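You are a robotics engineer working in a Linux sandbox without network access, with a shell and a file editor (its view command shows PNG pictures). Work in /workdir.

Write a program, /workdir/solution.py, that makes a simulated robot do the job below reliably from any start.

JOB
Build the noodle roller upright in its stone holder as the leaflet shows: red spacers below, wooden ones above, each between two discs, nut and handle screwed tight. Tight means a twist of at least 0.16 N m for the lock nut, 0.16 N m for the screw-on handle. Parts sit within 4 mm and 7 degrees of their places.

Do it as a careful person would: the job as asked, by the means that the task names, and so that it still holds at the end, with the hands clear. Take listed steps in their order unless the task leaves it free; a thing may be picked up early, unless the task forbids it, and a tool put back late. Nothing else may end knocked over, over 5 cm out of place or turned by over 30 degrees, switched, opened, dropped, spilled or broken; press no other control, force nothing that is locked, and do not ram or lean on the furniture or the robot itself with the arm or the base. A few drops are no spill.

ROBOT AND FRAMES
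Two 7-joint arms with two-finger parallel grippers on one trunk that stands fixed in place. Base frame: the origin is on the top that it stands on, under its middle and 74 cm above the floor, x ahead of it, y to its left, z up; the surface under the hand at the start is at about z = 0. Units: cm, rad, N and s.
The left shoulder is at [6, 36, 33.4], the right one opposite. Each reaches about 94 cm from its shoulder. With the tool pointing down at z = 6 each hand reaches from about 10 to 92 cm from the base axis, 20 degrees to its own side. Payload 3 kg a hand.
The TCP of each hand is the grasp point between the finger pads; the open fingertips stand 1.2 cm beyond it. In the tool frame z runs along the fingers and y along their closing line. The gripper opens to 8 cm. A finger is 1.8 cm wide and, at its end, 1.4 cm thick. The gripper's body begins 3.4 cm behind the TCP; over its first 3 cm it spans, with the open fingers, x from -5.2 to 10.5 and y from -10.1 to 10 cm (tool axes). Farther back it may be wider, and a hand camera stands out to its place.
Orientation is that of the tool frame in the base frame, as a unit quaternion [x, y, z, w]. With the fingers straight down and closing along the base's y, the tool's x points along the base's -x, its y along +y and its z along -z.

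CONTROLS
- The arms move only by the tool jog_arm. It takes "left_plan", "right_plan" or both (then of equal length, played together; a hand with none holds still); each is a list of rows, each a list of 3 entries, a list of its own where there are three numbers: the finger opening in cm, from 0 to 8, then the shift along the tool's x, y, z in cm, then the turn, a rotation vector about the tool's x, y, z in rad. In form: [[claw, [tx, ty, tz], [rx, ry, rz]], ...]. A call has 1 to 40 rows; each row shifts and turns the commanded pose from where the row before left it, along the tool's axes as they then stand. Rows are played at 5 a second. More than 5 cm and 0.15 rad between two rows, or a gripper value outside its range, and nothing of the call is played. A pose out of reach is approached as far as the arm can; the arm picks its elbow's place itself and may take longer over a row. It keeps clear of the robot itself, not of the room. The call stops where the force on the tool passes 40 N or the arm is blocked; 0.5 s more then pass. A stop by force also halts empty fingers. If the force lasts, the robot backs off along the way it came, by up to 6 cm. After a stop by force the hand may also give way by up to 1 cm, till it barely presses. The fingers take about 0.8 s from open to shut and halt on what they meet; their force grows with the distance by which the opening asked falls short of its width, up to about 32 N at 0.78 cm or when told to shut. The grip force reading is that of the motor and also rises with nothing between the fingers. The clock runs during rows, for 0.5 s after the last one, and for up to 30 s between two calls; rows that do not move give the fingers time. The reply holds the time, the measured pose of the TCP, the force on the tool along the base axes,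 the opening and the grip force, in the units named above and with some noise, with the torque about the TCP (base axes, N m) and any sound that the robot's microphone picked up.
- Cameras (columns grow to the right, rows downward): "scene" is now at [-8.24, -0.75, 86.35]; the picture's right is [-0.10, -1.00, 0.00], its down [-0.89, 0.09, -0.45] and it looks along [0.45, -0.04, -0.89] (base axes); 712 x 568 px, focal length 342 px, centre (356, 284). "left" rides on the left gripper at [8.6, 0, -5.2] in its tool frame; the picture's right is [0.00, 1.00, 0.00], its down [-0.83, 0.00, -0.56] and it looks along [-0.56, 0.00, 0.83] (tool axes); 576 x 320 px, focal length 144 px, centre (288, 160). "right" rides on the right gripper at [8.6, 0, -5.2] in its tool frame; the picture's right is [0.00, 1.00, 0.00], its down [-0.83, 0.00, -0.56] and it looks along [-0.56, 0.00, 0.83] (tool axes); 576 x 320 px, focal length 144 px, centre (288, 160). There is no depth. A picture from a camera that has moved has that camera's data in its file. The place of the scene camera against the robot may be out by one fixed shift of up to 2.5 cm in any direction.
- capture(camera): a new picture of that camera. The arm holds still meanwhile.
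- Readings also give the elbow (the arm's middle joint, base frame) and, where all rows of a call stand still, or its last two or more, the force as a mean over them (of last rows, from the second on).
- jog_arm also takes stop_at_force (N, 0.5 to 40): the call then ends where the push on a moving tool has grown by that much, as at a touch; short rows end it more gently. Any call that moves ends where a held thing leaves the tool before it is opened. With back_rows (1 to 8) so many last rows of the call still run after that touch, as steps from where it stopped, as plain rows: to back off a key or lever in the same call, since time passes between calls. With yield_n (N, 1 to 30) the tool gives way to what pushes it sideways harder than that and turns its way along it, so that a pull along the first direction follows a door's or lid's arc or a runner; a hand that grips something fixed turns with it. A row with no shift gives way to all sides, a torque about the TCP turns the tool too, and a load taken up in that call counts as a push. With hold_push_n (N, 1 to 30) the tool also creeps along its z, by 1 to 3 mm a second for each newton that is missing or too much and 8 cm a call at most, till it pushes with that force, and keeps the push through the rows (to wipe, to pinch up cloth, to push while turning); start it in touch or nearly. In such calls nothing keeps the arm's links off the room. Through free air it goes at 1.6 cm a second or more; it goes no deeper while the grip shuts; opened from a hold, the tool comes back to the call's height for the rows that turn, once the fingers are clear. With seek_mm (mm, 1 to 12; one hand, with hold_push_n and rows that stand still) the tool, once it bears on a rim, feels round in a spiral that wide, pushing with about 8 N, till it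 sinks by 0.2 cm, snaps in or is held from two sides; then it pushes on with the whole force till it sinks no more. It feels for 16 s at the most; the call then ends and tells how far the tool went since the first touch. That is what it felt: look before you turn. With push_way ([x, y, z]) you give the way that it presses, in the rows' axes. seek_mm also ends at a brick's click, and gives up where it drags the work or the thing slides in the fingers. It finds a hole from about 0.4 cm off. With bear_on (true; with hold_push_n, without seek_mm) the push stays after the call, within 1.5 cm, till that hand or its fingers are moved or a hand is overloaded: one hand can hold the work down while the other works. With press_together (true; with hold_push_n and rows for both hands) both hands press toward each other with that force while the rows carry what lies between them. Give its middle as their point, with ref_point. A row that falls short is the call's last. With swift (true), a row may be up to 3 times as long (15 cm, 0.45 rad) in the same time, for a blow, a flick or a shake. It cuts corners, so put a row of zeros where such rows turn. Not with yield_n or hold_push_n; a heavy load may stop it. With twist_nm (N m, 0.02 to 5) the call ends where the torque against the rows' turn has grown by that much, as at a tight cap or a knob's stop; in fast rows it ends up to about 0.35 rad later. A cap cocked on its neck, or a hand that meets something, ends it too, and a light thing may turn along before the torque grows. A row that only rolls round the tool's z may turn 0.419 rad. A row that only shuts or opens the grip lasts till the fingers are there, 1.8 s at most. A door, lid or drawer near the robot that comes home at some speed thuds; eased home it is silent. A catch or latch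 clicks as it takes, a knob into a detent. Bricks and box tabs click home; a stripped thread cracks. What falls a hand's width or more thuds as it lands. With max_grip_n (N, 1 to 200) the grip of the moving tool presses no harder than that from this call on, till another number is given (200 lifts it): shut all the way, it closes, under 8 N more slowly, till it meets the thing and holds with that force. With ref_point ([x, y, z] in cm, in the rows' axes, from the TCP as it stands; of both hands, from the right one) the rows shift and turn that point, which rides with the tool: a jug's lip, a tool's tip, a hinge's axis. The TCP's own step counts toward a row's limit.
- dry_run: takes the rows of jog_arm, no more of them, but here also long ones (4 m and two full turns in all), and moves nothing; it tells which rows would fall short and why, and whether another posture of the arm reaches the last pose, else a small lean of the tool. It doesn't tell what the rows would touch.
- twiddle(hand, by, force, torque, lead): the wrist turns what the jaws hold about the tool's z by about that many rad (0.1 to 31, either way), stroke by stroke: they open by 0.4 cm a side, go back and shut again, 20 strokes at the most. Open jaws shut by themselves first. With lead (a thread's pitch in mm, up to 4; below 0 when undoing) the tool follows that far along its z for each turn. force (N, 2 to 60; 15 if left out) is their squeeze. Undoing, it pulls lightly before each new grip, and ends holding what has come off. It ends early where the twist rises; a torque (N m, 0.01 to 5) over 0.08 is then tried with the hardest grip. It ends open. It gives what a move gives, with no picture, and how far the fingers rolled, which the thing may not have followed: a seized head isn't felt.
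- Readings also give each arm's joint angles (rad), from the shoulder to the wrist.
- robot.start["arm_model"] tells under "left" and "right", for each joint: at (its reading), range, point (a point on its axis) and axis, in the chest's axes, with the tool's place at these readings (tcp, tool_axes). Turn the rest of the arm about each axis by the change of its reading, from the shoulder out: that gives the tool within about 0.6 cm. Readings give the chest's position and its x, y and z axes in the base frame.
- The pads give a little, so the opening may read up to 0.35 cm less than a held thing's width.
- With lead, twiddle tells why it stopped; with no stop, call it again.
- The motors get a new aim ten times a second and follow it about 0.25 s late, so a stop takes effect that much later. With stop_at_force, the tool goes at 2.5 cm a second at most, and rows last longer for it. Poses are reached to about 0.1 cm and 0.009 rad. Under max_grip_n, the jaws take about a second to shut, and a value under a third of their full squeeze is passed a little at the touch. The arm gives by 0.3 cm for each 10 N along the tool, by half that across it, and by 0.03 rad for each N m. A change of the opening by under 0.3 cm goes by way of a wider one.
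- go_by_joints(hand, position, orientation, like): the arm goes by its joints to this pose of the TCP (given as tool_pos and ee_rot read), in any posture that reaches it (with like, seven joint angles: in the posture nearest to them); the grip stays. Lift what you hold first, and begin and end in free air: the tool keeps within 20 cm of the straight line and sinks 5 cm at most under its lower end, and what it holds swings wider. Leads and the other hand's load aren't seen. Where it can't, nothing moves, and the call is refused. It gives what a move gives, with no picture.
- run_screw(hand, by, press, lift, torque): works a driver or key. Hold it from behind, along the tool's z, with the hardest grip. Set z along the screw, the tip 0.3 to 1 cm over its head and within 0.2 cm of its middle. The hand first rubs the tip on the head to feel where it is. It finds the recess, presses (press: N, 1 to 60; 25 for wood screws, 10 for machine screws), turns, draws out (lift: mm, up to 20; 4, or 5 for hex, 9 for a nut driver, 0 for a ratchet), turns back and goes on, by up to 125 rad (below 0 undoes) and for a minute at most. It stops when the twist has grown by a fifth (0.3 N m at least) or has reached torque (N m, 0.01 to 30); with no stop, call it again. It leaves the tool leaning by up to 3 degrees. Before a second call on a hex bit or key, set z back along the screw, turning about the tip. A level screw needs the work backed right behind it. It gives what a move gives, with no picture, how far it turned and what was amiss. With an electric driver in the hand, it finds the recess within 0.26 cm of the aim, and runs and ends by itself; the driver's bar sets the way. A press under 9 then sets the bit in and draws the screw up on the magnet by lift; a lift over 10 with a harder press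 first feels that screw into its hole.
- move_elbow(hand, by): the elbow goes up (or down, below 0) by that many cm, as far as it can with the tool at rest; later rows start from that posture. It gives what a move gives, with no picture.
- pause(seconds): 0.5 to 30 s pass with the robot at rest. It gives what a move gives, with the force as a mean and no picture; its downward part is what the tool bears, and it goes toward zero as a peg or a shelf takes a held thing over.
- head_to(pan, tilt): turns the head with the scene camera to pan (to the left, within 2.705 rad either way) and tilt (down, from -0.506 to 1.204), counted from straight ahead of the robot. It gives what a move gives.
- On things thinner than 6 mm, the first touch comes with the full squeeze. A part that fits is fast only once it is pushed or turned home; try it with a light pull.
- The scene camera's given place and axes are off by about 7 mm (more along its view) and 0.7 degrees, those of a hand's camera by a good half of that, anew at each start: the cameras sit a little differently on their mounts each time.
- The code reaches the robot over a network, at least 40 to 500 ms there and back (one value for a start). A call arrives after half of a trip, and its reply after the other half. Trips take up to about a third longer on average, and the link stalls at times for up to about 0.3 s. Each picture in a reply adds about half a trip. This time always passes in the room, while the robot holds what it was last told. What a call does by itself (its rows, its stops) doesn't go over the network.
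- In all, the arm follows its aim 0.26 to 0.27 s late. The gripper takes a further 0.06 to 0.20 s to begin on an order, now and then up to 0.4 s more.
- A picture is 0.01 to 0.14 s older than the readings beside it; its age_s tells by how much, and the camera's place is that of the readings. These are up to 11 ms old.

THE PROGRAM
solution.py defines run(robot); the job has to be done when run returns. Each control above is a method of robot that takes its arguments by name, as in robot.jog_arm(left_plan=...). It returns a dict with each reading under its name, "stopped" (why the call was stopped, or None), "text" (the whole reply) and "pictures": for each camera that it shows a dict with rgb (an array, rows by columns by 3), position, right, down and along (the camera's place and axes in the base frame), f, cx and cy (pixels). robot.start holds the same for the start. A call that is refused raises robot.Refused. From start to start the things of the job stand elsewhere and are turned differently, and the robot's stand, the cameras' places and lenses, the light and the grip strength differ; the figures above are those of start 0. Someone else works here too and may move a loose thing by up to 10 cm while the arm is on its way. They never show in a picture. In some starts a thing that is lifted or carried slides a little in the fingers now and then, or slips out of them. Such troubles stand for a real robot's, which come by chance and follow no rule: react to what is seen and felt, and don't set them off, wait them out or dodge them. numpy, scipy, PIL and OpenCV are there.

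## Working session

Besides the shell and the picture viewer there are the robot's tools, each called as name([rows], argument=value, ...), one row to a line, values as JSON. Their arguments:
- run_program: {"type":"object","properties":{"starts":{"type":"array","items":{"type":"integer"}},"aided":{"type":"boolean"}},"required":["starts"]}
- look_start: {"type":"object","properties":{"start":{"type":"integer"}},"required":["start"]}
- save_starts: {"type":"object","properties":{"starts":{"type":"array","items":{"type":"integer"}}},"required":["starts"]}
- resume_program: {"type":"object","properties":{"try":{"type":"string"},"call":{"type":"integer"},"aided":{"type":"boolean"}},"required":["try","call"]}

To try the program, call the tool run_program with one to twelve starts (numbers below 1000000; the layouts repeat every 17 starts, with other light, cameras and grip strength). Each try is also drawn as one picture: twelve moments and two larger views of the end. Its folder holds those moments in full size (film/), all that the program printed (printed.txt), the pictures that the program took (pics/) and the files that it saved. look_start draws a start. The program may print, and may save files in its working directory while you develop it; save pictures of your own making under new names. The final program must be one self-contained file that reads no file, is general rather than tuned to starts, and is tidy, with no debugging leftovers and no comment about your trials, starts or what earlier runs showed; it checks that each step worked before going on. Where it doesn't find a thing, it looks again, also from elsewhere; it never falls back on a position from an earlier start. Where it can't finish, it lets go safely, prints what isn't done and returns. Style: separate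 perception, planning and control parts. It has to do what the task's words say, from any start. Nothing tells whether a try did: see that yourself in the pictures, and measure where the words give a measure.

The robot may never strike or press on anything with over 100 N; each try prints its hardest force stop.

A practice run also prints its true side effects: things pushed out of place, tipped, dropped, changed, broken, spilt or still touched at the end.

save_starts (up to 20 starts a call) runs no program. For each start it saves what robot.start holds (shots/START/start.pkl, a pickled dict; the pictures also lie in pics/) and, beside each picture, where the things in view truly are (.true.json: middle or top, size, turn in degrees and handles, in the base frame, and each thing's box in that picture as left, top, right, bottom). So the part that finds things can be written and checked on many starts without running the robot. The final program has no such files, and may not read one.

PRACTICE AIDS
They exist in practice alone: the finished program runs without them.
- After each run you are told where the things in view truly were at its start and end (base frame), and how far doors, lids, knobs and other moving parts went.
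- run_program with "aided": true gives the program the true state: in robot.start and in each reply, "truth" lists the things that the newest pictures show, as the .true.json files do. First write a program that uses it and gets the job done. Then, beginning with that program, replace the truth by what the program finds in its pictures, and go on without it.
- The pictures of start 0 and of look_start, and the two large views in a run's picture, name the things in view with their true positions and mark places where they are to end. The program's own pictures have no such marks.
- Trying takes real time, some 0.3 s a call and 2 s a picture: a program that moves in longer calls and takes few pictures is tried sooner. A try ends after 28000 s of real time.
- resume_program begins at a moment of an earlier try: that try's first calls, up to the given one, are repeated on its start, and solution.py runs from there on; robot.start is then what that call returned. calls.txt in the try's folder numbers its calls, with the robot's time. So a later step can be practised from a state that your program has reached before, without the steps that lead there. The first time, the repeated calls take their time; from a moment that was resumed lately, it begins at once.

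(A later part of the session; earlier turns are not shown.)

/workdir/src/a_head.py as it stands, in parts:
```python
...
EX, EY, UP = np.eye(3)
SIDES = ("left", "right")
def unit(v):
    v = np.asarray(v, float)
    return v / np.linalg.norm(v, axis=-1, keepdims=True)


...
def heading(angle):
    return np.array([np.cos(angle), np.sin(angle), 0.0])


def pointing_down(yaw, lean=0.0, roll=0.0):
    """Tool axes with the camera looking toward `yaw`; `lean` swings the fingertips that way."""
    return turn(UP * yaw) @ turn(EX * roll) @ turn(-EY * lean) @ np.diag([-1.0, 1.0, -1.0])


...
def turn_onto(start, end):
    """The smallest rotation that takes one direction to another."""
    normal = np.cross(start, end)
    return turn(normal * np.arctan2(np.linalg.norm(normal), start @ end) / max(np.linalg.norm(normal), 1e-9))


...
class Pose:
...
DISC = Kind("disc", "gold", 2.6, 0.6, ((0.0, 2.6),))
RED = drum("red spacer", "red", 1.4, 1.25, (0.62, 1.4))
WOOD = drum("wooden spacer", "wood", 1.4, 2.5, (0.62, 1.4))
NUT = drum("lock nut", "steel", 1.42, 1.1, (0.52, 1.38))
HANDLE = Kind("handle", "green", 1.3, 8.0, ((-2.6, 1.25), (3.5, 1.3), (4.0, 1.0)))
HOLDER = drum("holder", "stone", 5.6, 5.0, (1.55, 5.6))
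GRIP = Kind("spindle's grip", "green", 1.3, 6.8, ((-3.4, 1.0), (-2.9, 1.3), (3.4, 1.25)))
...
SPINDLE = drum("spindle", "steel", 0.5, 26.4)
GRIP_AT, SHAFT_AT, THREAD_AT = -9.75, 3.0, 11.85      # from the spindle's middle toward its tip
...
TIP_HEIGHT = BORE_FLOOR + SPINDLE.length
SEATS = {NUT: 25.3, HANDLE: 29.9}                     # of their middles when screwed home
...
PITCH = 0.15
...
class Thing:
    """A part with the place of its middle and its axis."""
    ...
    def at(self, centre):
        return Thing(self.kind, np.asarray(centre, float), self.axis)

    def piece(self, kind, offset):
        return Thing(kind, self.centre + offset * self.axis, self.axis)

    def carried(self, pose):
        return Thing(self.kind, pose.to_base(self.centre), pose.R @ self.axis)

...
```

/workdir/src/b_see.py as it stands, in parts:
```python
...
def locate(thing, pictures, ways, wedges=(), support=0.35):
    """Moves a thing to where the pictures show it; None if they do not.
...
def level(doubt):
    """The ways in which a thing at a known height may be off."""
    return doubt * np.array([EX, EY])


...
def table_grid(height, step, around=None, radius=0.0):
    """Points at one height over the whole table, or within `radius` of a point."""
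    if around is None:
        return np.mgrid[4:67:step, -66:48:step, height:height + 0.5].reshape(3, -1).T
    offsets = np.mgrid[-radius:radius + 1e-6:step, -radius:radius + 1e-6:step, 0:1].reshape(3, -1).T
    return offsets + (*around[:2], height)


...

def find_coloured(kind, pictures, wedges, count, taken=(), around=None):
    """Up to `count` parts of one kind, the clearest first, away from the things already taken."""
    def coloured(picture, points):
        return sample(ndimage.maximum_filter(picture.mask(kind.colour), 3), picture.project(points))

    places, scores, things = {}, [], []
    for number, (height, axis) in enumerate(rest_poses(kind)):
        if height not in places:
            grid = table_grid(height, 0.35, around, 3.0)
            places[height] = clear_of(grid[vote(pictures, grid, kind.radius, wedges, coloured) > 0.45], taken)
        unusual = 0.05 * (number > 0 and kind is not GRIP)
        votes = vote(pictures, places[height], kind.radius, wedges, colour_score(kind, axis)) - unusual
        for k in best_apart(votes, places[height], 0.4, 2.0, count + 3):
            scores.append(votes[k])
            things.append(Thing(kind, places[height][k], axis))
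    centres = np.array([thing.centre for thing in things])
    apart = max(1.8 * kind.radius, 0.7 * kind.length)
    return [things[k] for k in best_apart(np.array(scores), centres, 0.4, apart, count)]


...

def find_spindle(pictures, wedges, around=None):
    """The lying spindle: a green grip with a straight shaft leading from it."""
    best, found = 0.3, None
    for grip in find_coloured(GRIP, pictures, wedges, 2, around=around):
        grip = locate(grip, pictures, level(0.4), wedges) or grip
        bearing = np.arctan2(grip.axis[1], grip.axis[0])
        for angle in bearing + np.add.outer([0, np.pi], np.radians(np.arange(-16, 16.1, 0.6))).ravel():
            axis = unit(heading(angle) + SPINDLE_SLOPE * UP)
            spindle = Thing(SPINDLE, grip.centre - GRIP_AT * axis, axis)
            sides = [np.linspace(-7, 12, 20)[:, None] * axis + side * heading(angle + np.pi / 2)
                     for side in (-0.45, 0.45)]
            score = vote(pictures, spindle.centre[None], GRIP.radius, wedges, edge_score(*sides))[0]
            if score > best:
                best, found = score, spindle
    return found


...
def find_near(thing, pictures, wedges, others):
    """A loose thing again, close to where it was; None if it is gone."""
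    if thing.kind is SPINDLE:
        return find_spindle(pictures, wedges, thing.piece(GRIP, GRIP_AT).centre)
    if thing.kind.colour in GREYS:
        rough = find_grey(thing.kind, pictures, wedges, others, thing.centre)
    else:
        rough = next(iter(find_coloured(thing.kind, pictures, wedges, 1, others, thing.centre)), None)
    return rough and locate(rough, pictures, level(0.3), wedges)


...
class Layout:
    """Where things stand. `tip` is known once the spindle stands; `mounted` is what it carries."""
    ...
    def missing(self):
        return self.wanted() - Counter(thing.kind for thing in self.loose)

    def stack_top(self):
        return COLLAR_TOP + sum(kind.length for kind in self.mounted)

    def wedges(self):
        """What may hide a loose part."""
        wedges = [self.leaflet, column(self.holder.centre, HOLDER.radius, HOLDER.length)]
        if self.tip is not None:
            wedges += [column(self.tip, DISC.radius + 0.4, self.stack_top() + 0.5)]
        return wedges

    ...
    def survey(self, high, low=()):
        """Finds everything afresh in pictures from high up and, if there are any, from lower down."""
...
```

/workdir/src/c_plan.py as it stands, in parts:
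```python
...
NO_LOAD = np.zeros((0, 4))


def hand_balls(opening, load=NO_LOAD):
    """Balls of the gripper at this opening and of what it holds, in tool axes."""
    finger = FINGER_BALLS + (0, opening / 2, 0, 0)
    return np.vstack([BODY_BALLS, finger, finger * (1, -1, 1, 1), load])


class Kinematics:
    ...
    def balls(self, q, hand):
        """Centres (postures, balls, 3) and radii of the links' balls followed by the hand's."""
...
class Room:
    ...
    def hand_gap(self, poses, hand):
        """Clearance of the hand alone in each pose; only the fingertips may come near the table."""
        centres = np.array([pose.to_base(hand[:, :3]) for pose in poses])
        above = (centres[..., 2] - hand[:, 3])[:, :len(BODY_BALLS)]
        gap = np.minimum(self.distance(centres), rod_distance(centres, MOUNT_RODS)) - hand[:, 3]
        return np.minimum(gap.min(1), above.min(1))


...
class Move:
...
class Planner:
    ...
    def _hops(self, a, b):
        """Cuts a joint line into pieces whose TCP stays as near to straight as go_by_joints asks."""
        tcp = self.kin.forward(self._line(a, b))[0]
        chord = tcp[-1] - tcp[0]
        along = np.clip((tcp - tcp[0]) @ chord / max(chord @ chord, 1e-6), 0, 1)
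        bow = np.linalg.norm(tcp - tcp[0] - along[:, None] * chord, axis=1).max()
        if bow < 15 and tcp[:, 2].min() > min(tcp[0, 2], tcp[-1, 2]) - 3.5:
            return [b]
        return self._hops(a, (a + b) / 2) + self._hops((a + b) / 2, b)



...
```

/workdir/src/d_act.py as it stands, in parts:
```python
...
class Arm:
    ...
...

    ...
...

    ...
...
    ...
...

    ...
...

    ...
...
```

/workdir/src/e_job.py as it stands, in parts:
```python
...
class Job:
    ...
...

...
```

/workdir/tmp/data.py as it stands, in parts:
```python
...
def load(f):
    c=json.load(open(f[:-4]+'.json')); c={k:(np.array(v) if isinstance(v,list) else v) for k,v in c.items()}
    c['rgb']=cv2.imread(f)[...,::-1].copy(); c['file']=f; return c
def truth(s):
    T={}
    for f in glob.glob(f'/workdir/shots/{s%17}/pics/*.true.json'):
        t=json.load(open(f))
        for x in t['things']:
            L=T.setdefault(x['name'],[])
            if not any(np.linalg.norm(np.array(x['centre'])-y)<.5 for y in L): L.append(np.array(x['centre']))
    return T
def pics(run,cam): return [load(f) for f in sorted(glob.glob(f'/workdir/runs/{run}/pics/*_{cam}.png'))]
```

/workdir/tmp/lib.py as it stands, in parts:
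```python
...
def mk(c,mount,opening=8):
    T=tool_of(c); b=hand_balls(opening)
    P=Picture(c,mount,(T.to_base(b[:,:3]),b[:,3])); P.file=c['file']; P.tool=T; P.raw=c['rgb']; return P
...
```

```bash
s=s.replace("    return seen\n","")
open('src/b_see.py','w').write(s)

s=open('src/c_plan.py').read()
a=s.index("def rod_distance"); b=s.index("@dataclass\nclass Room")
s=s[:a]+s[b:]
s=s.replace('''WALL_X = 73.0
''','''# The room's fixed walls as wedges: the window ahead and the tall panel behind the left shoulder.
WALLS = [(np.array([-EX]), np.array([-73.0])), (np.array([EX, -EY]), np.array([-9.0, -53.0]))]
''')
s=s.replace("gap = np.minimum(WALL_X - points[..., 0], rod_distance(points, self.rods))","gap = rod_distance(points, self.rods)")
s=s.replace("for normals, offsets in self.wedges:\n            gap","for normals, offsets in self.wedges + WALLS:\n            gap")
s=s.replace('''class Planner:
''','''def room_of(layout, skip=None):
    """The room as the layout has it; while nothing is known, all below the leaflet's ridge is kept off."""
    if layout.holder is None:
        return Room(wedges=[(np.array([UP, -EX]), np.array([LEAFLET_HEIGHT + 1, -35.0]))])
    room = Room(drums=[(layout.holder.centre, HOLDER.radius, HOLDER.length)], wedges=[layout.leaflet])
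    for thing in layout.others(skip):
        if thing.upright:
            room.drums.append((thing.centre, thing.kind.radius, thing.centre[2] + thing.kind.length / 2))
        else:
            room.rods += thing.rods()
    if layout.tip is not None:
        room.drums += [(layout.tip, DISC.radius, min(layout.stack_top(), SEATS[NUT])),
                       (layout.tip, NUT.radius, max(layout.stack_top(), TIP_HEIGHT))]
    return room


@dataclass
class Move:
    """A pose to travel to, the pose that is then reached by jogging, and what speaks against them."""
    entry: Pose
    goal: Pose
    cost: float = 0.0
    thing: Thing = None


class Planner:
''')
s=s.replace('''    def gaps(self, q):
        """Clearance of each posture from the room and from the robot."""''','''    def gaps(self, q, links_only=False):
        """Clearance of each posture from the room and from the robot."""''')
s=s.replace("        return from_room.min(1), from_robot\n","        return from_room[:, (link[moving] < 8) | (not links_only)].min(1), from_robot\n")
s=s.replace('''    def _line(self, a, b):''','''    def ranked(self, moves, now, wrist=None):
        """(move, posture at its entry), the best first; `wrist` is a wished angle of the last joint."""
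        moves = sorted(moves, key=lambda move: move.cost)[:70]
        q, k = self.postures([move.entry for move in moves], now, 14 if len(moves) > 8 else 40) if moves else ((), ())
        if not len(q):
            return []
        goals = [moves[i].goal for i in k]
        ends, reached = self.kin.solve(np.array([goal.p for goal in goals]), np.array([goal.R for goal in goals]), q, 14)
        from_room, from_robot = self.gaps(q)
        links, at_end = self.gaps(ends, links_only=True)
        from_robot, slack = np.minimum(from_robot, at_end), np.minimum(self.kin.slack(q), self.kin.slack(ends))
        merit = (np.minimum(from_room, links + 2).clip(None, 4) / 4 + from_robot.clip(None, 7) / 4
                 + 4 * slack.clip(None, 0.4) - 0.12 * np.linalg.norm(q - now, axis=1) - [moves[i].cost for i in k])
        if wrist is not None:
            merit -= np.abs(q[:, 6] - wrist)
        usable = reached & (from_room > 0.8) & (links > -0.5) & (from_robot > 1.5) & (slack > 0.06)
        order = [i for i in np.argsort(-merit) if usable[i]]
        fresh = [i for n, i in enumerate(order[:80])
                 if not any(k[j] == k[i] and np.abs(q[j] - q[i]).max() < 0.6 for j in order[:n])]
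        return [(moves[k[i]], q[i]) for i in fresh]

    def _line(self, a, b):''')
s+='''
YAWS = np.arange(12) * np.pi / 6
HOVER = 7.0
OPENINGS = {DISC: 6.8, SPINDLE: 3.5}
RESTS = {"left": ((42, 36, 33), -1.92), "right": ((42, -46, 33), 1.75)}


def opening_for(kind):
    return OPENINGS.get(kind, 4.8)


def load_of(held):
    """Balls round a held thing, in tool axes."""
    return np.array([(*point, radius) for start, end, radius in held.rods()
                     for point in np.linspace(start, end, int(np.linalg.norm(end - start) / 1.5) + 2)]
                    if held.kind is not DISC else [(*point, 0.6) for point in held.ring(0, 2.0, 10)])


def rest_moves(side):
    """Poses out of the other arm's way from which the camera overlooks the table."""
    place, yaw = RESTS[side]
    poses = [(Pose(place + rise * UP, pointing_down(yaw + swing)), 4 * abs(swing) + 0.1 * rise)
             for swing in (0, -0.3, 0.3) for rise in (0, 5, 12)]
    return [Move(pose, pose, cost) for pose, cost in poses]


def view_moves(spot, yaw, height, room):
    """Poses from which the camera looks at a spot toward about `yaw`."""
    poses = [(Pose(np.r_[spot[:2], height + rise] + shift, pointing_down(yaw + swing)),
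              abs(swing) + 0.1 * rise + 0.06 * np.linalg.norm(shift))
             for swing in (0, -0.4, 0.4) for rise in (0, 4, 10, 20) for shift in (0 * EX, -5 * EX, 5 * EX, 6 * EY, -6 * EY)]
    gaps = room.hand_gap([pose for pose, _ in poses], hand_balls(8.0))
    return [Move(pose, pose, cost) for (pose, cost), gap in zip(poses, gaps) if gap > 4.5]


def grasp_pose(thing, R):
    """The pose in which a tool with these axes takes a loose thing from above."""
    if not thing.upright:
        point = thing.centre + {SPINDLE: 2.0, HANDLE: 1.0}.get(thing.kind, 0.0) * thing.axis
        return Pose(np.r_[point[:2], max(point[2] + 0.2, 1.4)], R)
    above = 2.0 if thing.kind is HANDLE else max(0.5, (1.3 if thing.kind is DISC else 1.4) - thing.centre[2])
    return Pose(thing.centre - above * R[:, 2], R)


def grasp_moves(layout, kind):
    """Ways to take one of the loose parts of a kind, with the camera toward the upper end of a lying one."""
    moves = []
    for thing in (thing for thing in layout.loose if thing.kind is kind):
        if thing.upright:
            leans = (0, -0.15, 0.15, -0.3, 0.3) if kind is DISC and thing.centre[2] > 1 else (0, -0.12, 0.12)
            options = [(pointing_down(yaw, lean), 5 * abs(lean)) for yaw in YAWS for lean in leans]
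        else:
            yaw = np.arctan2(-thing.axis[1], -thing.axis[0])
            options = [(pointing_down(yaw + flip, lean), 5 * abs(lean)) for lean in (0, -0.15, 0.15)
                       for flip in ((0,) if kind in (SPINDLE, HANDLE) else (0, np.pi))]
        poses = [grasp_pose(thing, R) for R, _ in options]
        room, hand = room_of(layout, thing), hand_balls(opening_for(kind))
        gaps = np.min([room.hand_gap([pose.moved(rise * UP) for pose in poses], hand) for rise in (0, 2, 4)], 0)
        aloft = [room_of(layout).hand_gap([pose.moved(rise * UP) for pose in poses], hand) for rise in (HOVER, 2 * HOVER)]
        for pose, (_, cost), gap, low, high in zip(poses, options, gaps, *aloft):
            if gap > -0.1:
                cost += 3 * max(1.2 - gap, 0)
                moves += [Move(pose.moved(HOVER * UP), pose, cost, thing)] * int(low > 3)
                moves += [Move(pose.moved(2 * HOVER * UP), pose, cost + 0.6, thing)] * int(high > 2)
    return moves


def upright_moves(held, foot, rise, sink):
    """Poses that hold a thing upright with its foot `rise` above a point, to be lowered to `sink` below it."""
    level_tool = abs(held.axis[0]) > 0.7
    R = pointing_sideways(0.0, 0.0) if level_tool else pointing_down(0.0)
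    R = turn_onto(R @ held.axis, UP) @ R
    poses = [Pose(foot - turn(yaw * UP) @ R @ held.foot, turn(yaw * UP) @ R) for yaw in np.arange(24) * np.pi / 12]
    return [Move(pose.moved((rise + more) * UP), pose.moved(-sink * UP), 0.3 * more)
            for pose in poses[::1 if level_tool else 2] for more in (0, 3)]


def clear_moves(moves, room, hand, least):
    """The moves at whose goals the hand keeps off the room, the tight ones made dearer."""
    gaps = room.hand_gap([move.goal for move in moves], hand)
    return [Move(move.entry, move.goal, move.cost + max(least + 2.5 - gap, 0), move.thing)
            for move, gap in zip(moves, gaps) if gap > least]


def steadying_moves(layout):
    """Ways to take the standing spindle's grip between the holder and the first disc."""
    moves = []
    for bearing in np.radians(np.arange(-10, 141, 10)):
        R = pointing_sideways(bearing, np.radians(15))
        pose = Pose(np.r_[layout.tip[:2], 7.1] - 0.85 * R[:, 2], R)
        moves += [Move(pose.moved(-back * heading(bearing)), pose, 0.8 * abs(bearing - 1.5) + 0.1 * back) for back in (6, 9)]
    around = room_of(layout)
    around.drums = around.drums[1:-2]
    return clear_moves(moves, around, hand_balls(5.0), -0.5)


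'''
open('src/c_plan.py','w').write(s)
E
cat > src/d_act.py <<'E'
# ======================================================================================
# Control
# ======================================================================================

STILL = [0.0, 0.0, 0.0]


class Setback(Exception):
    """A step has gone wrong and may be tried again."""


class Rig:
    """The robot, its latest readings and its two arms."""

    def __init__(self, robot):
        self.robot, self.readings = robot, robot.start
        self.left, self.right = self.arms = [Arm(self, side) for side in SIDES]

    def call(self, control, **arguments):
        self.readings = getattr(self.robot, control)(**arguments)
        return self.readings["stopped"]


class Arm:
    """One arm. `aim` is the pose last commanded; `held` is the thing in its fingers, in tool axes."""

    def __init__(self, rig, side):
        self.rig, self.side, self.kin = rig, side, Kinematics(rig.robot.start, side)
        self.aim, self.claw, self.held, self.mount = self.pose, 8.0, None, np.zeros(6)

    def read(self, name):
        return np.array(self.rig.readings[f"{self.side}_{name}"], float)

    @property
    def pose(self):
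        return Pose(self.read("tool_pos"), Rotation.from_quat(self.read("ee_rot")).as_matrix())

    @property
    def joints(self):
        return self.read("joint angles")

    @property
    def width(self):
        return float(self.read("grip_width"))

    @property
    def other(self):
        return self.rig.right if self is self.rig.left else self.rig.left

    def hand(self):
        return hand_balls(self.width, load_of(self.held) if self.held else NO_LOAD)

    def balls(self, hand):
        centres, radii = self.kin.balls(self.joints[None], hand)
        return centres[0], radii

    def look(self):
        shot = self.rig.robot.capture(camera=self.side)["pictures"][self.side]
        balls = [arm.balls(hand_balls(arm.width)) for arm in self.rig.arms]
        return Picture(shot, self.mount, [np.concatenate(part) for part in zip(*balls)])

    def jog(self, rows, goal, **options):
        """Plays rows that end at `goal`; tells whether the call was cut short."""
        stopped = self.rig.call("jog_arm", **{f"{self.side}_plan": rows}, **options)
        self.aim = self.pose if stopped else goal
        self.check_hold()
        return bool(stopped)

    def check_hold(self):
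        if self.held and abs(self.width - 2 * self.held.kind.radius + 0.12) > 0.3 + 0.12 * self.held.kind.radius:
            kind, self.held = self.held.kind, None
            raise Setback(f"the {kind.name} is not in the fingers")

    def line(self, goal, step=3.0, **options):
        shift, spin = goal.p - self.aim.p, turn_vector(self.aim.R.T @ goal.R)
        count = int(max(1, np.ceil(np.linalg.norm(shift) / step), np.ceil(np.linalg.norm(spin) / 0.14)))
        rows = [[self.claw, (shift @ self.aim.R @ turn(spin * k / count) / count).tolist(), (spin / count).tolist()]
                for k in range(count)]
        return self.jog(rows + [[self.claw, STILL, STILL]], goal, **options)

    def shift(self, vector, step=3.0, **options):
        return self.line(self.aim.moved(vector), step, **options)

    def feel(self, vector, force=5.0):
        """Goes slowly and stops at a touch; tells whether there was one."""
        return self.shift(vector, 0.45, stop_at_force=force)

    def settle(self, point, target, tolerance=0.06):
        """Nudges the tool until a point of it, in tool axes, is at the target."""
        for _ in range(3):
            error = target - self.pose.to_base(point)
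            if np.linalg.norm(error) < tolerance:
                return
            if self.shift(error):
                raise Setback("the hand was stopped")

    def grip(self, opening, rows=2):
        self.claw = opening
        self.jog([[opening, STILL, STILL]] * rows, self.aim)

    def release(self, opening):
        self.held = None
        self.grip(opening, 3)

    def roll(self, angle, advance=0.0, rate=0.3, still=0, **options):
        """Turns about the tool's z while going along it; tells whether the call was cut short."""
        count = int(np.ceil(abs(angle) / rate))
        rows = [[self.claw, [0.0, 0.0, advance / count], [0.0, 0.0, angle / count]]] * count
        goal = Pose(self.aim.p + advance * self.aim.R[:, 2], self.aim.R @ turn(angle * UP))
        return self.jog(rows + [[self.claw, STILL, STILL]] * still, goal, **options)

    def hop(self, posture, pose):
        """Goes by the joints, in halves where the robot refuses the whole way; tells whether it got there."""
        try:
            stopped = self.rig.call("go_by_joints", hand=self.side, position=pose.p.tolist(), like=posture.tolist(),
                                    orientation=Rotation.from_matrix(pose.R).as_quat().tolist())
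        except self.rig.robot.Refused:
            halfway = (posture + self.joints) / 2
            return (np.abs(posture - halfway).max() > 0.15
                    and self.hop(halfway, self.kin.pose(halfway)) and self.hop(posture, pose))
        self.aim = self.pose if stopped else pose
        self.check_hold()
        if stopped:
            raise Setback(f"the {self.side} arm was stopped on its way")
        return True

    def travel(self, moves, room, wrist=None):
        """Goes to the entry of the best move that can be reached, and returns that move; else None."""
        planner = Planner(self.kin, room, self.hand(), self.other.balls(self.other.hand()))
        for move, posture in planner.ranked(moves, self.joints, wrist)[:12]:
            if np.linalg.norm(move.entry.p - self.pose.p) + 30 * np.abs(move.entry.R - self.pose.R).max() < 0.5:
                return move
            path = planner.path(self.joints, posture, 5.0) or planner.path(self.joints, posture, 2.5)
            if path and all(self.hop(via, move.entry if via is path[-1] else self.kin.pose(via)) for via in path):
                return move
        return None

    def reach(self, moves, room, purpose, wrist=None):
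        move = self.travel(moves, room, wrist)
        if move is None:
            raise Setback(f"the {self.side} arm finds no way to {purpose}")
        return move


E
cat > src/e_job.py <<'E'
# ======================================================================================
# The job
# ======================================================================================

ATTEMPTS = 5
VIEWS = ((np.pi, 21.0), (-np.pi / 2, 13.0), (0.0, 17.0), (np.pi / 2, 12.0))    # yaw and height
TRIALS = ((0, 0), (0, 0), (0.22, 0), (-0.22, 0), (0, 0.22), (0, -0.22), (0.45, 0), (-0.45, 0),
          (0.3, 0.3), (-0.3, 0.3), (0.3, -0.3), (-0.3, -0.3))                  # offsets over a hole
WRIST_START, STROKE = 0.8, np.pi
SNUG, TIGHT, ENOUGH = 0.1, 0.28, 0.2                                           # twists in N m


class Job:
    def __init__(self, robot):
        self.rig, self.layout = Rig(robot), Layout()
        self.left, self.right = self.rig.arms
        self.taken_at = {}          # for an arm with a part, the pose in which it took it
        self.steadying = None       # the move by which the right hand holds the spindle
        self.unscrewed = None       # the part that sits on the thread and is not tight yet

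    def steps(self):
        """What is to be done, in order."""
        return ([("finding the parts", self.first_look), ("standing the spindle in the holder", self.stand_spindle)]
                + [(f"part {number} of the stack ({kind.name})", lambda number=number: self.stack(number))
                   for number, kind in enumerate(STACK, 1)]
                + [(f"screwing the {kind.name} tight", lambda kind=kind: self.screw_on(kind)) for kind in (NUT, HANDLE)]
                + [("the last check", self.finish)])

    def attempt(self, name, step):
        """Does a step; after a setback it clears the hands, looks at everything again and starts over."""
        for attempt in range(ATTEMPTS):
            try:
                if attempt:
                    self.clear_hands()
                    self.look_around()
                step()
                return True
            except (Setback, self.rig.robot.Refused) as setback:
                print(f"Setback in {name}: {setback}")
        return False

    @property
    def room(self):
        return room_of(self.layout)

    # ---- Looking

    def rest(self, arm):
        arm.reach(rest_moves(arm.side), self.room, "its rest")

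    def first_look(self):
        if self.layout.holder is None:
            for arm in self.rig.arms:
                arm.shift(max(38 - arm.pose.p[2], 0) * UP)
            self.look_around()
        if self.layout.missing():
            self.look_around()

    def look_around(self):
        """Looks from both rests and then from several sides; the views also trim the cameras' mounts."""
        layout = self.layout
        for arm in self.rig.arms:
            self.rest(arm)
        if not layout.survey([arm.look() for arm in self.rig.arms]):
            raise Setback("the leaflet or the holder is not to be seen")
        high, low = [], []
        for arm, sign in zip(self.rig.arms, (1, -1)):
            own = [thing.centre for thing in layout.loose if sign * (thing.centre[1] - layout.holder.centre[1]) > 0]
            spot = np.mean(own + [layout.holder.centre + 14 * sign * EY] * 3, 0)
            for yaw, height in VIEWS:
                if arm.travel(view_moves(spot, yaw, height, self.room), self.room):
                    low.append(arm.look())
            self.rest(arm)
            high.append(arm.look())
        if layout.tip is None:
            layout.survey(high, low)
            marks = [thing for thing in layout.loose if thing.upright and thing.kind in (DISC, RED, WOOD)]
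            calibrate(marks + [layout.holder], high + low, [layout.leaflet])
        layout.survey(high, low)

    # ---- Taking and putting back

    def fetch(self, kind, arms):
        """Takes a loose part of this kind with the first of the arms that gets to one."""
        layout = self.layout
        for arm in arms:
            if layout.disturbed(arm.look()):
                raise Setback("a part is no longer where it was")
            arm.grip(opening_for(kind), 1)
            move = arm.travel(grasp_moves(layout, kind), self.room)
            if move:
                self.take(arm, move)
                return arm
            self.rest(arm)
        raise Setback(f"no {kind.name} is within reach")

    def take(self, arm, move):
        layout, name = self.layout, move.thing.kind.name
        if arm.pose.p[2] > move.goal.p[2] + HOVER + 1 and arm.feel((move.goal.p[2] + HOVER - arm.aim.p[2]) * UP):
            raise Setback(f"something is in the way above the {name}")
        picture = arm.look()
        thing = find_near(move.thing, [picture], layout.wedges(), layout.others(move.thing))
        if thing is None or np.linalg.norm(thing.centre - move.thing.centre) > 1.5 or layout.disturbed(picture):
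            raise Setback(f"the {name} or a part beside it is no longer where it was")
        if thing.upright:
            thing, R = locate(move.thing.at([*thing.centre[:2], move.thing.centre[2]]), [picture], level(0.3)), move.goal.R
        else:
            axis = thing.axis * np.sign(thing.axis @ move.thing.axis)
            thing, R = Thing(thing.kind, thing.centre, axis), turn_onto(move.thing.axis, axis) @ move.goal.R
        if thing is None:
            raise Setback(f"the {name} is not to be made out")
        goal = grasp_pose(thing, R)
        arm.line(Pose(np.r_[goal.p[:2], arm.aim.p[2]], R))
        if arm.feel(goal.p - arm.aim.p, 6.0):
            raise Setback(f"the fingers met something beside the {name}")
        arm.settle(np.zeros(3), goal.p, 0.12)
        pose = self.taken_at[arm.side] = arm.pose
        arm.grip(0.0)
        arm.held = thing.carried(pose.inverse())
        arm.held.axis[1] = 0.0
        arm.held.axis = unit(arm.held.axis) * (np.sign(arm.held.axis[0]) if not thing.upright else 1.0)
        arm.held.centre[1] = 0.0
        layout.loose.remove(move.thing)
        arm.check_hold()
        arm.shift(HOVER * UP, 1.8)

    def put_back(self, arm):
        pose, kind = self.taken_at[arm.side], arm.held.kind
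        arm.reach([Move(pose.moved(rise * UP), pose, 0.1 * rise) for rise in (HOVER, 2 * HOVER)], self.room,
                  f"put the {kind.name} back")
        arm.feel(pose.p - arm.aim.p)
        arm.release(opening_for(kind))
        arm.shift(HOVER * UP)

    def back_off(self, arm):
        """Draws a hand that is near something away from it."""
        if self.room.hand_gap([arm.pose], arm.hand())[0] < 3 or arm.pose.p[2] < 6:
            level_tool = abs(arm.pose.R[2, 2]) < 0.7 and not arm.held
            arm.feel(6 * (-unit(arm.pose.R[:, 2] * (1, 1, 0)) if level_tool else UP), 15.0)

    def clear_hands(self):
        """Leaves both hands open, empty and away from things."""
        self.steadying = None
        for arm in self.rig.arms:
            if not arm.held:
                arm.grip(max(arm.claw, 4.8), 3)
            self.back_off(arm)
        for arm in self.rig.arms:
            if arm.held:
                self.put_back(arm)

    # ---- The spindle

    def stand_spindle(self):
        layout = self.layout
        if layout.tip is not None:
            return
        arm = self.fetch(SPINDLE, self.rig.arms)
        mouth = layout.holder.centre + HOLDER.length / 2 * UP
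        moves = upright_moves(arm.held, mouth, 4.0, HOLDER.length - BORE_FLOOR)
        arm.reach(clear_moves(moves, self.room, hand_balls(arm.width), 0.5), self.room, "the holder")
        self.sight_spindle(arm)
        mouth = layout.holder.centre + HOLDER.length / 2 * UP
        held = arm.held.carried(arm.pose)
        arm.line(arm.aim.turned(turn_vector(turn_onto(held.axis, UP)), held.foot))
        for offset in TRIALS[1:]:
            arm.settle(arm.held.foot, mouth + 1.6 * np.r_[offset, 0] + 0.8 * UP)
            arm.feel((BORE_FLOOR - mouth[2] - 1.6) * UP, 6.0)
            if arm.held.carried(arm.pose).foot[2] < BORE_FLOOR + 1.0:
                break
            arm.shift(1.0 * UP)
        else:
            raise Setback("the spindle does not go into the holder")
        layout.tip = np.r_[arm.held.carried(arm.pose).centre[:2], TIP_HEIGHT]
        arm.release(4.0)
        self.back_off(arm)
        self.rest(arm)
        self.sight_tip(arm)

    def sight_spindle(self, arm):
        """Has the other hand's camera look at the holder and at the grip that hangs over it."""
        layout, watcher, pictures = self.layout, arm.other, []
        sign = 1 if watcher is self.right else -1
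        for bearing in (sign * 0.75, sign * 1.85):
            spot = layout.holder.centre - 13 * heading(bearing)
            if watcher.travel(view_moves(spot, bearing, 13.0, self.room), self.room):
                pictures.append(watcher.look())
        self.rest(watcher)
        held = arm.held.carried(arm.pose)
        grip = locate(held.piece(GRIP, GRIP_AT), pictures, np.diag([1.2, 1.2, 0.5]))
        holder = locate(layout.holder, pictures, level(0.4))
        if grip is None or holder is None:
            raise Setback("the holder or the spindle's grip is not where it should be")
        pinch = held.centre + ((arm.pose.p - held.centre) @ held.axis) * held.axis
        axis = unit(pinch - grip.centre)
        layout.holder = holder
        arm.held = Thing(SPINDLE, grip.centre - GRIP_AT * axis, axis).carried(arm.pose.inverse())

    def sight_tip(self, arm):
        """Finds the standing spindle's tip from above, from two sides."""
        layout, pictures = self.layout, []
        for yaw in (-np.pi / 2, np.pi) if arm is self.left else (np.pi / 2, np.pi):
            if arm.travel(view_moves(layout.tip, yaw, TIP_HEIGHT + 6.5, self.room), self.room):
                pictures.append(arm.look())
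        self.rest(arm)
        tip = find_tip(layout.tip, pictures, 0.8)
        if tip is None:
            layout.tip = None
            raise Setback("the spindle does not stand in the holder")
        layout.tip = tip

    # ---- Discs and spacers

    def slide_on(self, arm, depth, enough):
        """Lowers the held part `depth` over the tip; it is on once it has sunk by `enough`."""
        layout, kind = self.layout, arm.held.kind
        move = arm.reach(upright_moves(arm.held, layout.tip, 3.2, depth), self.room, "the spindle's tip")
        for number, offset in enumerate(TRIALS):
            if number < 2:
                arm.settle(arm.held.foot, layout.tip + 3.0 * UP, 0.5)
                picture, pose = arm.look(), arm.pose
                tip, held = find_tip(layout.tip, [picture], 0.25), find_held(arm.held, pose, picture)
                if tip is None and number:
                    raise Setback("the spindle's tip is not where it was")
                layout.tip, arm.held = layout.tip if tip is None else tip, held or arm.held
            sideways = move.goal.R[:, 1]
            arm.settle(arm.held.foot, layout.tip + offset[0] * np.cross(UP, sideways) + offset[1] * sideways + 0.8 * UP)
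            arm.feel(-(0.8 + depth) * UP, 4.0)
            sunk = layout.tip[2] - arm.held.carried(arm.pose).foot[2]
            if sunk > enough:
                return
            if sunk < -0.15:
                arm.held = arm.held.at(arm.held.centre + sunk * arm.held.axis)
            arm.shift(0.8 * UP)
        raise Setback(f"the {kind.name} does not go over the tip")

    def stack(self, number):
        layout, kind = self.layout, STACK[number - 1]
        if len(layout.mounted) >= number:
            return
        sides = [thing.centre[1] - layout.holder.centre[1] for thing in layout.loose if thing.kind is kind]
        arm = self.fetch(kind, self.rig.arms[::1 if sides and np.median(sides) > -6 else -1])
        self.slide_on(arm, 1.5 + kind.length / 2, 1.1)
        arm.release(opening_for(kind))
        self.back_off(arm)
        arrived = layout.shows_on_top(arm.look(), kind)
        if not arrived:
            self.look_around()
            arrived = layout.missing()[kind] > 0
            layout.loose = [thing for thing in layout.loose]
        if not arrived:
            raise Setback(f"the {kind.name} has fallen beside the spindle")
        layout.mounted.append(kind)
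        self.rest(arm)

    # ---- Nut and handle

    def steady(self):
        """The right hand takes the spindle's grip so that it cannot turn along."""
        arm = self.right
        arm.grip(5.0, 1)
        move = arm.reach(steadying_moves(self.layout), self.room, "the spindle's grip")
        way = unit(move.goal.p - move.entry.p)
        if arm.feel(move.goal.p - 2 * way - arm.aim.p):
            raise Setback("the hand met something beside the holder")
        arm.settle(np.zeros(3), move.goal.p - 2 * way)
        if arm.feel(2 * way, 4.0):
            raise Setback("the hand met something beside the spindle's grip")
        arm.settle(np.zeros(3), move.goal.p, 0.1)
        arm.grip(0.0)
        if abs(arm.width - 2.5) > 0.35:
            raise Setback("the fingers do not hold the spindle's grip")
        self.steadying = move

    def screw_on(self, kind):
        layout, arm = self.layout, self.left
        if kind in layout.mounted and self.unscrewed is None:
            return
        if self.unscrewed is None:
            self.fetch(kind, [arm])
            if not self.steadying:
                self.rest(arm)
                self.steady()
            depth = TIP_HEIGHT - (SEATS[kind] + TRAVEL - kind.length / 2)
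            self.slide_on(arm, depth + 0.5, 0.6 * depth)
            self.unscrewed = Thing(kind, arm.held.carried(arm.pose).centre)
            layout.mounted.append(kind)
            arm.release(4.8)
            self.back_off(arm)
        if not self.steadying:
            self.steady()
        self.screw_down(arm)
        self.unscrewed = None
        self.rest(arm)

    def screw_down(self, arm):
        """Turns the part on the thread, stroke by stroke, until it is home and tight."""
        part = self.unscrewed
        kind, above = part.kind, 2.0 if part.kind is HANDLE else 0.85
        poses = [Pose(part.centre + above * UP, pointing_down(yaw)) for yaw in np.arange(24) * np.pi / 12]
        move = arm.reach([Move(pose.moved(HOVER * UP), pose) for pose in poses], self.room,
                         f"the {kind.name}", WRIST_START)
        seen = locate(part, [arm.look()], level(0.15))
        if seen is None:
            self.layout.mounted.remove(kind)
            self.unscrewed = None
            raise Setback(f"the {kind.name} does not sit on the thread")
        if arm.feel(move.goal.p - arm.aim.p):
            raise Setback(f"the fingers met something beside the {kind.name}")
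        lowest = SEATS[kind] + above
        for _ in range(24):
            arm.settle(np.zeros(3), np.r_[part.centre[:2], arm.aim.p[2]], 0.12)
            arm.grip(0.0)
            start, advance = arm.aim, np.clip(arm.pose.p[2] - lowest, 0.0, PITCH * STROKE / (2 * np.pi))
            snug = arm.roll(STROKE, advance, twist_nm=SNUG)
            tight = snug and self.tighten(arm)
            arm.grip(4.0, 2)
            if tight:
                break
            turned = turn_vector(start.R.T @ arm.aim.R @ turn(-STROKE / 2 * UP))[2] + STROKE / 2
            arm.roll(-turned, rate=0.4)
        else:
            raise Setback(f"the {kind.name} does not come tight")
        arm.shift(HOVER * UP)
        seen = locate(part.at([*part.centre[:2], SEATS[kind]]), [arm.look()], [0.4 * UP, 0.03 * EX, 0.03 * EY])
        if seen and seen.centre[2] > SEATS[kind] + 0.5:
            raise Setback(f"the {kind.name} is tight above its seat")

    def tighten(self, arm):
        """Turns on in small steps until the twist is well over what is asked; tells whether it got there."""
        twists = []
        for _ in range(12):
            arm.roll(0.05, rate=0.025, still=5)
            twists.append(arm.read("wrist_torque")[2])
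            if len(twists) > 1 and np.mean(twists[-2:]) > TIGHT:
                return True
        return np.mean(twists[-4:]) > ENOUGH

    def finish(self):
        self.clear_hands()
        for arm in self.rig.arms:
            self.rest(arm)


def run(robot):
    job = Job(robot)
    steps = job.steps()
    for number, (name, step) in enumerate(steps):
        if not job.attempt(name, step):
            job.attempt("letting go", job.clear_hands)
            print("Not done: " + "; ".join(name for name, _ in steps[number:]))
            return
    print("The roller stands in its holder, with the nut and the handle tight.")
E
python3 - <<'E'
s=open('/workdir/src/b_see.py').read()
s=s.replace('''def share_coloured(''','''def find_tip(tip, pictures, doubt):
    """The standing spindle's tip near where it was; None if it does not show."""
    thread = locate(Thing(THREAD, tip - THREAD.length / 2 * UP), pictures, level(doubt))
    return thread and thread.centre + THREAD.length / 2 * UP


def find_held(held, pose, picture):
    """A held part again, in tool axes; None if it does not show."""
    across = np.cross(pose.R[:, 1], pose.R @ held.axis)
    found = locate(held.carried(pose), [picture], [0.3 * across, 0.05 * pose.R[:, 1]])
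    return found and found.carried(pose.inverse())


def share_coloured(''')
open('/workdir/src/b_see.py','w').write(s)
E
python3 - <<'E'
import pickle
d=pickle.load(open('/workdir/shots/0/start.pkl','rb')); print(d.keys())
E
grep -h "stopped\|heard" runs/01[24]_start0/printed.txt | cut -c1-330 | head -12
```

```text
dict_keys(['stopped', 'text', 't', 'left_tool_pos', 'left_ee_rot', 'left_wrist_force', 'left_wrist_torque', 'left_grip_width', 'left_grasp_force', 'left_joint angles', 'left_elbow', 'right_tool_pos', 'right_ee_rot', 'right_wrist_force', 'right_wrist_torque', 'right_grip_width', 'right_grasp_force', 'right_joint angles', 'right_elbow', 'chest position', 'chest axes', 'head pan, tilt', 'pictures', 'arm_model'])
562.6 l line p[36.51 -8.49 27.11] e[-0.03 -0.04  0.03] F[-0.4, -0.2, -0.6] T[0.0, -0.03, 0.05] w2.8 g32.6 ["stopped in row 14 (left hand): the force on the tool changed by as much as was asked; the commanded pose now lies on the row's line, as far along as the tool got"]
667.7 l roll 4.80 p[36.55 -8.44 25.94] e[ 0.04  0.05 -0.21] F[-0.4, 0.0, 1.0] T[0.03, 0.1, -0.03] w2.8 g32.0 ['stopped in row 15 (left hand): the torque grew by the amount asked; the commanded pose is now the measured one']
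705.2 l line p[36.52 -8.5  32.78] e[0.01 0.   1.22] F[0.0, 0.2, 1.4] T[0.02, 0.04, -0.02] w2.55 g32.4 ["stopped in row 9 (left hand): the force on the tool changed by as much as was asked; the commanded pose now lies on the row's line, as far along as the tool got"]
804.3 l roll 3.93 p[36.53 -8.59 31.57] e[ 0.01 -0.09 -0.31] F[-0.2, 0.2, 0.4] T[0.02, 0.02, -0.09] w2.52 g32.1 ['stopped in row 9 (left hand): the torque grew by the amount asked; the commanded pose is now the measured one']
```

```bash
cd /workdir; python3 - <<'E'
s=open('src/b_see.py').read()
s=s.replace('''def find_coloured(kind, pictures, wedges, count, taken=(), around=None):
    """Up to `count` parts of one kind, the clearest first, away from the things already taken."""''','''def find_coloured(kind, pictures, wedges, count, taken=(), like=None):
    """Up to `count` parts of one kind, the clearest first, away from the things already taken.
    With `like`, only those that lie near that thing and rest as it does."""''')
s=s.replace('''        if height not in places:
            grid = table_grid(height, 0.35, around, 3.0)''','''        if like and (abs(height - like.centre[2]) > 0.5 or like.upright != (axis[2] > 0.7)):
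            continue
        if height not in places:
            grid = table_grid(height, 0.35, like and like.centre, 3.0)''')
s=s.replace("def find_spindle(pictures, wedges, around=None):","def find_spindle(pictures, wedges, like=None):")
s=s.replace("find_coloured(GRIP, pictures, wedges, 2, around=around)","find_coloured(GRIP, pictures, wedges, 2, like=like and like.piece(GRIP, GRIP_AT))")
s=s.replace("return find_spindle(pictures, wedges, thing.piece(GRIP, GRIP_AT).centre)","return find_spindle(pictures, wedges, thing)")
s=s.replace("find_coloured(thing.kind, pictures, wedges, 1, others, thing.centre)","find_coloured(thing.kind, pictures, wedges, 1, others, thing)")
s=s.replace("self.stack_top() + 0.5)]","self.stack_top() + WOOD.length)]")
open('src/b_see.py','w').write(s)

s=open('src/c_plan.py').read()
a=s.index("def view_moves"); b=s.index("def grasp_pose")
s=s[:a]+'''def view_moves(target, yaw, distance, room, lean=0.0):
    """Poses from which the camera sees a point from about that far, looking toward about `yaw`."""
    moves = []
    for swing in (0, -0.4, 0.4):
        R = pointing_down(yaw + swing, lean)
        for farther in (0, 4, 10, 22):
            for shift in (0 * EX, -5 * EX, 5 * EX, 6 * EY, -6 * EY):
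                pose = Pose(target + shift - R @ (CAMERA + (distance + farther) * GAZE), R)
                moves.append(Move(pose, pose, abs(swing) + 0.1 * farther + 0.12 * np.linalg.norm(shift)))
    gaps = room.hand_gap([move.goal for move in moves], hand_balls(8.0))
    return [move for move, gap in zip(moves, gaps) if gap > 4.5]


'''+s[b:]
s=s.replace("HOVER = 7.0\n","HOVER = 7.0\nCAMERA, GAZE = np.array([8.6, 0, -5.2]), unit([-0.47, 0, 0.88])     # in tool axes\n")
s=s.replace("NO_LOAD = np.zeros((0, 4))\n","NO_LOAD = np.zeros((0, 4))\n")
s=s.replace("        return self._hops(a, (a + b) / 2) + self._hops((a + b) / 2, b)\n\n\nYAWS","        return self._hops(a, (a + b) / 2) + self._hops((a + b) / 2, b)\n\n\nYAWS")
open('src/c_plan.py','w').write(s)

s=open('src/e_job.py').read()
s=s.replace("VIEWS = ((np.pi, 21.0), (-np.pi / 2, 13.0), (0.0, 17.0), (np.pi / 2, 12.0))    # yaw and height","VIEWS = ((np.pi, 29.0), (-np.pi / 2, 20.0), (0.0, 24.0), (np.pi / 2, 19.0))    # yaw and distance")
s=s.replace('''            for yaw, height in VIEWS:
                if arm.travel(view_moves(spot, yaw, height, self.room), self.room):''','''            for yaw, distance in VIEWS:
                if arm.travel(view_moves(spot, yaw, distance, self.room), self.room):''')
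s=s.replace('''            spot = layout.holder.centre - 13 * heading(bearing)
            if watcher.travel(view_moves(spot, bearing, 13.0, self.room), self.room):''','''            if watcher.travel(view_moves(layout.holder.centre + 6 * UP, bearing, 27.0, self.room, 0.4), self.room):''')
s=s.replace("view_moves(layout.tip, yaw, TIP_HEIGHT + 6.5, self.room)","view_moves(layout.tip, yaw, 13.5, self.room)")
s=s.replace('''            arrived = layout.missing()[kind] > 0
            layout.loose = [thing for thing in layout.loose]
''','''            arrived = layout.missing()[kind] > 0
''')
s=s.replace('''        if thing.upright:
            thing, R = locate(move.thing.at([*thing.centre[:2], move.thing.centre[2]]), [picture], level(0.3)), move.goal.R
        else:
            axis = thing.axis * np.sign(thing.axis @ move.thing.axis)
            thing, R = Thing(thing.kind, thing.centre, axis), turn_onto(move.thing.axis, axis) @ move.goal.R
        if thing is None:
            raise Setback(f"the {name} is not to be made out")
        goal = grasp_pose(thing, R)
        arm.line(Pose(np.r_[goal.p[:2], arm.aim.p[2]], R))
''','''        thing.axis = thing.axis * np.sign(thing.axis @ move.thing.axis)
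        goal = grasp_pose(thing, turn_onto(move.thing.axis, thing.axis) @ move.goal.R)
        arm.line(Pose(np.r_[goal.p[:2], arm.aim.p[2]], goal.R))
''')
s=s.replace('''        lowest = SEATS[kind] + above
        for _ in range(24):
            arm.settle(np.zeros(3), np.r_[part.centre[:2], arm.aim.p[2]], 0.12)
            arm.grip(0.0)
            start, advance = arm.aim, np.clip(arm.pose.p[2] - lowest, 0.0, PITCH * STROKE / (2 * np.pi))
            snug = arm.roll(STROKE, advance, twist_nm=SNUG)
''','''        for _ in range(24):
            arm.settle(above * UP, part.centre, 0.12)
            arm.grip(0.0)
            if abs(arm.width - 2 * kind.radius) > 0.5:
                raise Setback(f"the fingers miss the {kind.name}")
            start, advance = arm.aim, np.clip(part.centre[2] - SEATS[kind], 0.0, PITCH * STROKE / (2 * np.pi))
            snug = arm.roll(STROKE, advance, twist_nm=SNUG)
            part.centre = part.centre - advance * UP
''')
open('src/e_job.py','w').write(s)
E
cat > src/z_dev.py <<'E'


# ---------------- development only ----------------
import pickle, time, traceback, builtins, os
np.set_printoptions(suppress=True,linewidth=220,precision=2)
LOG=open('log.txt','w'); DEV=dict(n=0,t=0,truth=[],looks=[],job=None)
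def log(*a): builtins.print(f"[{DEV['n']} {DEV['t']}]",*a,file=LOG,flush=True)
def print(*a): log('PRINT',*a); builtins.print(f"[{DEV['n']} {DEV['t']}]",*a)
NAMES={DISC:'fluted disc',RED:'short spacer',WOOD:'long spacer',NUT:'lock nut',HANDLE:'screw-on handle',HOLDER:'stone holder',SPINDLE:'roller spindle'}
def tru(t):
    c=[x for x in DEV['truth'] if x['name']==NAMES.get(t.kind)]
    if not c: return ''
    x=min(c,key=lambda x:np.linalg.norm(np.array(x['centre'])-t.centre)); return f"true{x['centre']} tilt {x['tilt']} err{t.centre-x['centre']}"
def ts(t): return 'None' if t is None else f"{t.kind.name} {t.centre} {'' if abs(t.axis[2]-1)<1e-6 else t.axis}"
class Proxy:
    def __init__(s,r): s.r=r; s.start=r.start; s.Refused=r.Refused
    def __getattr__(s,name):
        def f(**kw):
            DEV['n']+=1
            try: r=getattr(s.r,name)(**kw)
            except s.Refused as e:
                log('REFUSED',name,kw.get('hand'),np.array(kw.get('position',0)),str(e)[:150]); raise
            DEV['t']=r.get('t',DEV['t'])
            if name=='capture':
                DEV['truth']=r.get('truth',[]); return r
            side=kw.get('hand') or ('left' if 'left_plan' in kw else 'right')
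            extra=[l[:170] for l in r['text'].split('\n') if not l.startswith(('t:','left_','right_','chest','head','left joints','right joints'))]
            log(' ',side[0],name[:3],len(kw.get(side+'_plan',[])) or '',{k:v for k,v in kw.items() if k in('stop_at_force','twist_nm')} or '',r[side+'_tool_pos'],'F',r[side+'_wrist_force'],'Tz',r[side+'_wrist_torque'][2],'w',r[side+'_grip_width'],'q7',r[side+'_joint angles'][6],extra or '')
            return r
        return f
def wrap(owner,name,after):
    g=owner[name] if isinstance(owner,dict) else getattr(owner,name)
    def f(*a,**k):
        t=time.process_time(); r=g(*a,**k); after(r,time.process_time()-t,*a,**k); return r
    owner.__setitem__(name,f) if isinstance(owner,dict) else setattr(owner,name,f)
G=globals()
def _look(r,dt,arm):
    r.n=DEV['n']; DEV['looks'].append(dict(n=DEV['n'],side=arm.side,mount=arm.mount.copy(),pose=(arm.pose.p,arm.pose.R),balls=[np.concatenate(p) for p in zip(*[a.balls(hand_balls(a.width)) for a in arm.rig.arms])],truth=DEV['truth'],held=arm.held and (arm.held.kind.name,arm.held.centre.copy(),arm.held.axis.copy()),tip=DEV['job'].layout.tip))
    log('LOOK',arm.side)
wrap(Arm,'look',_look)
def _survey(r,dt,L,high,low=()):
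    log(f'SURVEY {r} {dt:.1f}s pics {len(high)}+{len(low)} missing',{k.name:v for k,v in L.missing().items()},ts(L.holder),L.leaflet and L.leaflet[1])
    for t in L.loose: log('      ',ts(t),tru(t))
wrap(Layout,'survey',_survey)
wrap(G,'calibrate',lambda r,dt,*a: log(f'CALIB {dt:.1f}s',[(a.mount[:3],np.degrees(a.mount[3:])) for a in DEV['job'].rig.arms]))
wrap(G,'find_near',lambda r,dt,t,*a: log('NEAR',ts(r),'moved',r and r.centre-t.centre,tru(r or t)))
def _tip(r,dt,tip,P,d):
    c=[x for x in DEV['truth'] if x['name']=='roller spindle']
    log('TIP',r,'moved',None if r is None else r-tip,c and (c[0]['centre'],c[0]['tilt'],c[0]['yaw']))
wrap(G,'find_tip',_tip)
wrap(G,'find_held',lambda r,dt,h,pose,P: log('HELD',ts(h),'->',r and r.centre-h.centre,tru((r or h).carried(pose))))
wrap(Layout,'shows_on_top',lambda r,dt,L,P,k: log('ONTOP',k.name,r))
wrap(Layout,'disturbed',lambda r,dt,L,P: r and log('DISTURBED'))
wrap(Arm,'travel',lambda r,dt,arm,moves,*a,**k: log(f'TRAVEL {arm.side} {dt:.1f}s of {len(moves)} cost',r and round(r.cost,2),'q',arm.joints))
wrap(Job,'sight_spindle',lambda r,dt,J,arm: log('SPINDLE in hand',ts(arm.held),tru(arm.held.carried(arm.pose)),ts(J.layout.holder),tru(J.layout.holder)))
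_init=Job.__init__
def init(s,robot): _init(s,robot); DEV['job']=s
Job.__init__=init
_attempt=Job.attempt
def attempt(s,name,step):
    log('STEP',name); r=_attempt(s,name,step); pickle.dump(DEV['looks'],open('looks.pkl','wb'))
    if STOP_AFTER and STOP_AFTER in name: raise SystemError('stop')
    return r
Job.attempt=attempt
_run=run
def run(robot):
    t=time.time()
    try: _run(Proxy(robot))
    except Exception: print(traceback.format_exc()[-900:]); pickle.dump(DEV['looks'],open('looks.pkl','wb'))
    print('real',round(time.time()-t))
E
cat > tmp/build.sh <<'E'
#!/bin/bash
# build.sh dev [stop-after] | final
cd /workdir; cat src/a_head.py src/b_see.py src/c_plan.py src/d_act.py src/e_job.py > solution.py
if [ "$1" = dev ]; then cat src/z_dev.py >> solution.py; echo "STOP_AFTER='$2'" >> solution.py; fi
python3 -c "import solution" && wc -l solution.py; rm -rf __pycache__
E
chmod +x tmp/build.sh; tmp/build.sh dev "part 3 "; cat > tmp/p6.py <<'E'
from lib import *
MM=pickle.load(open('tmp/mounts.pkl','rb'))
for s in (1,10,12):
  for cal in (0,1):
    M=MM[s] if cal else {k:np.zeros(6) for k in SIDES}
    Ps={k:[mk(c,M[k]) for c in pics(f'015_start{s}',k)[1:6]] for k in SIDES}
    L=Layout(); t0=time.time(); L.survey([Ps[k][0] for k in SIDES],[P for k in SIDES for P in Ps[k][1:]] if cal else ())
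    print(s,cal,round(time.time()-t0,1),L.missing(),L.leaflet[1],L.holder.centre,[t.centre-truth(s)['roller spindle'][0] for t in L.loose if t.kind is SPINDLE],[t.kind.name for t in L.loose if not t.upright])
  for k in (SPINDLE,DISC,RED,NUT,HANDLE):
    t0=time.time(); m=grasp_moves(L,k); print('  ',k.name,len(m),round(time.time()-t0,2),end='')
  print()
E
python3 tmp/p6.py
```

```text
1600 solution.py
1 0 2.4 Counter() [-46.4   64.54  15.78  26.22  26.5 ] [36.08 -3.61  2.5 ] [array([-0.66, -0.65, -0.14])] ['spindle', 'red spacer', 'red spacer', 'wooden spacer']
1 1 7.0 Counter() [-46.82  64.95  15.77  26.23  26.5 ] [36.42 -3.52  2.5 ] [array([-0.19,  0.67, -0.14])] ['spindle']
   spindle 6 0.0   disc 840 0.06   red spacer 172 0.02   lock nut 62 0.01   handle 17 0.01
10 0 2.5 Counter() [-44.15  62.29  -0.37  42.37  26.5 ] [36.56 -6.78  2.5 ] [array([ 0.34,  1.2 , -0.14])] ['spindle', 'red spacer', 'red spacer', 'wooden spacer', 'wooden spacer']
10 1 7.8 Counter() [-44.25  62.38   3.24  38.76  26.5 ] [36.62 -8.44  2.5 ] [array([-0.04,  0.  , -0.14])] ['spindle']
   spindle 5 0.0   disc 816 0.07   red spacer 133 0.02   lock nut 72 0.01   handle 43 0.01
12 0 2.6 Counter() [-51.3   69.43   7.6   34.4   26.5 ] [36.53 -7.55  2.5 ] [array([ 1.01,  0.74, -0.14])] ['spindle']
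12 1 8.0 Counter() [-50.98  69.11   6.43  35.57  26.5 ] [36.52 -8.41  2.5 ] [array([-0.09, -0.05, -0.14])] ['spindle']
   spindle 6 0.0   disc 836 0.07   red spacer 109 0.02   lock nut 48 0.01   handle 72 0.01
```

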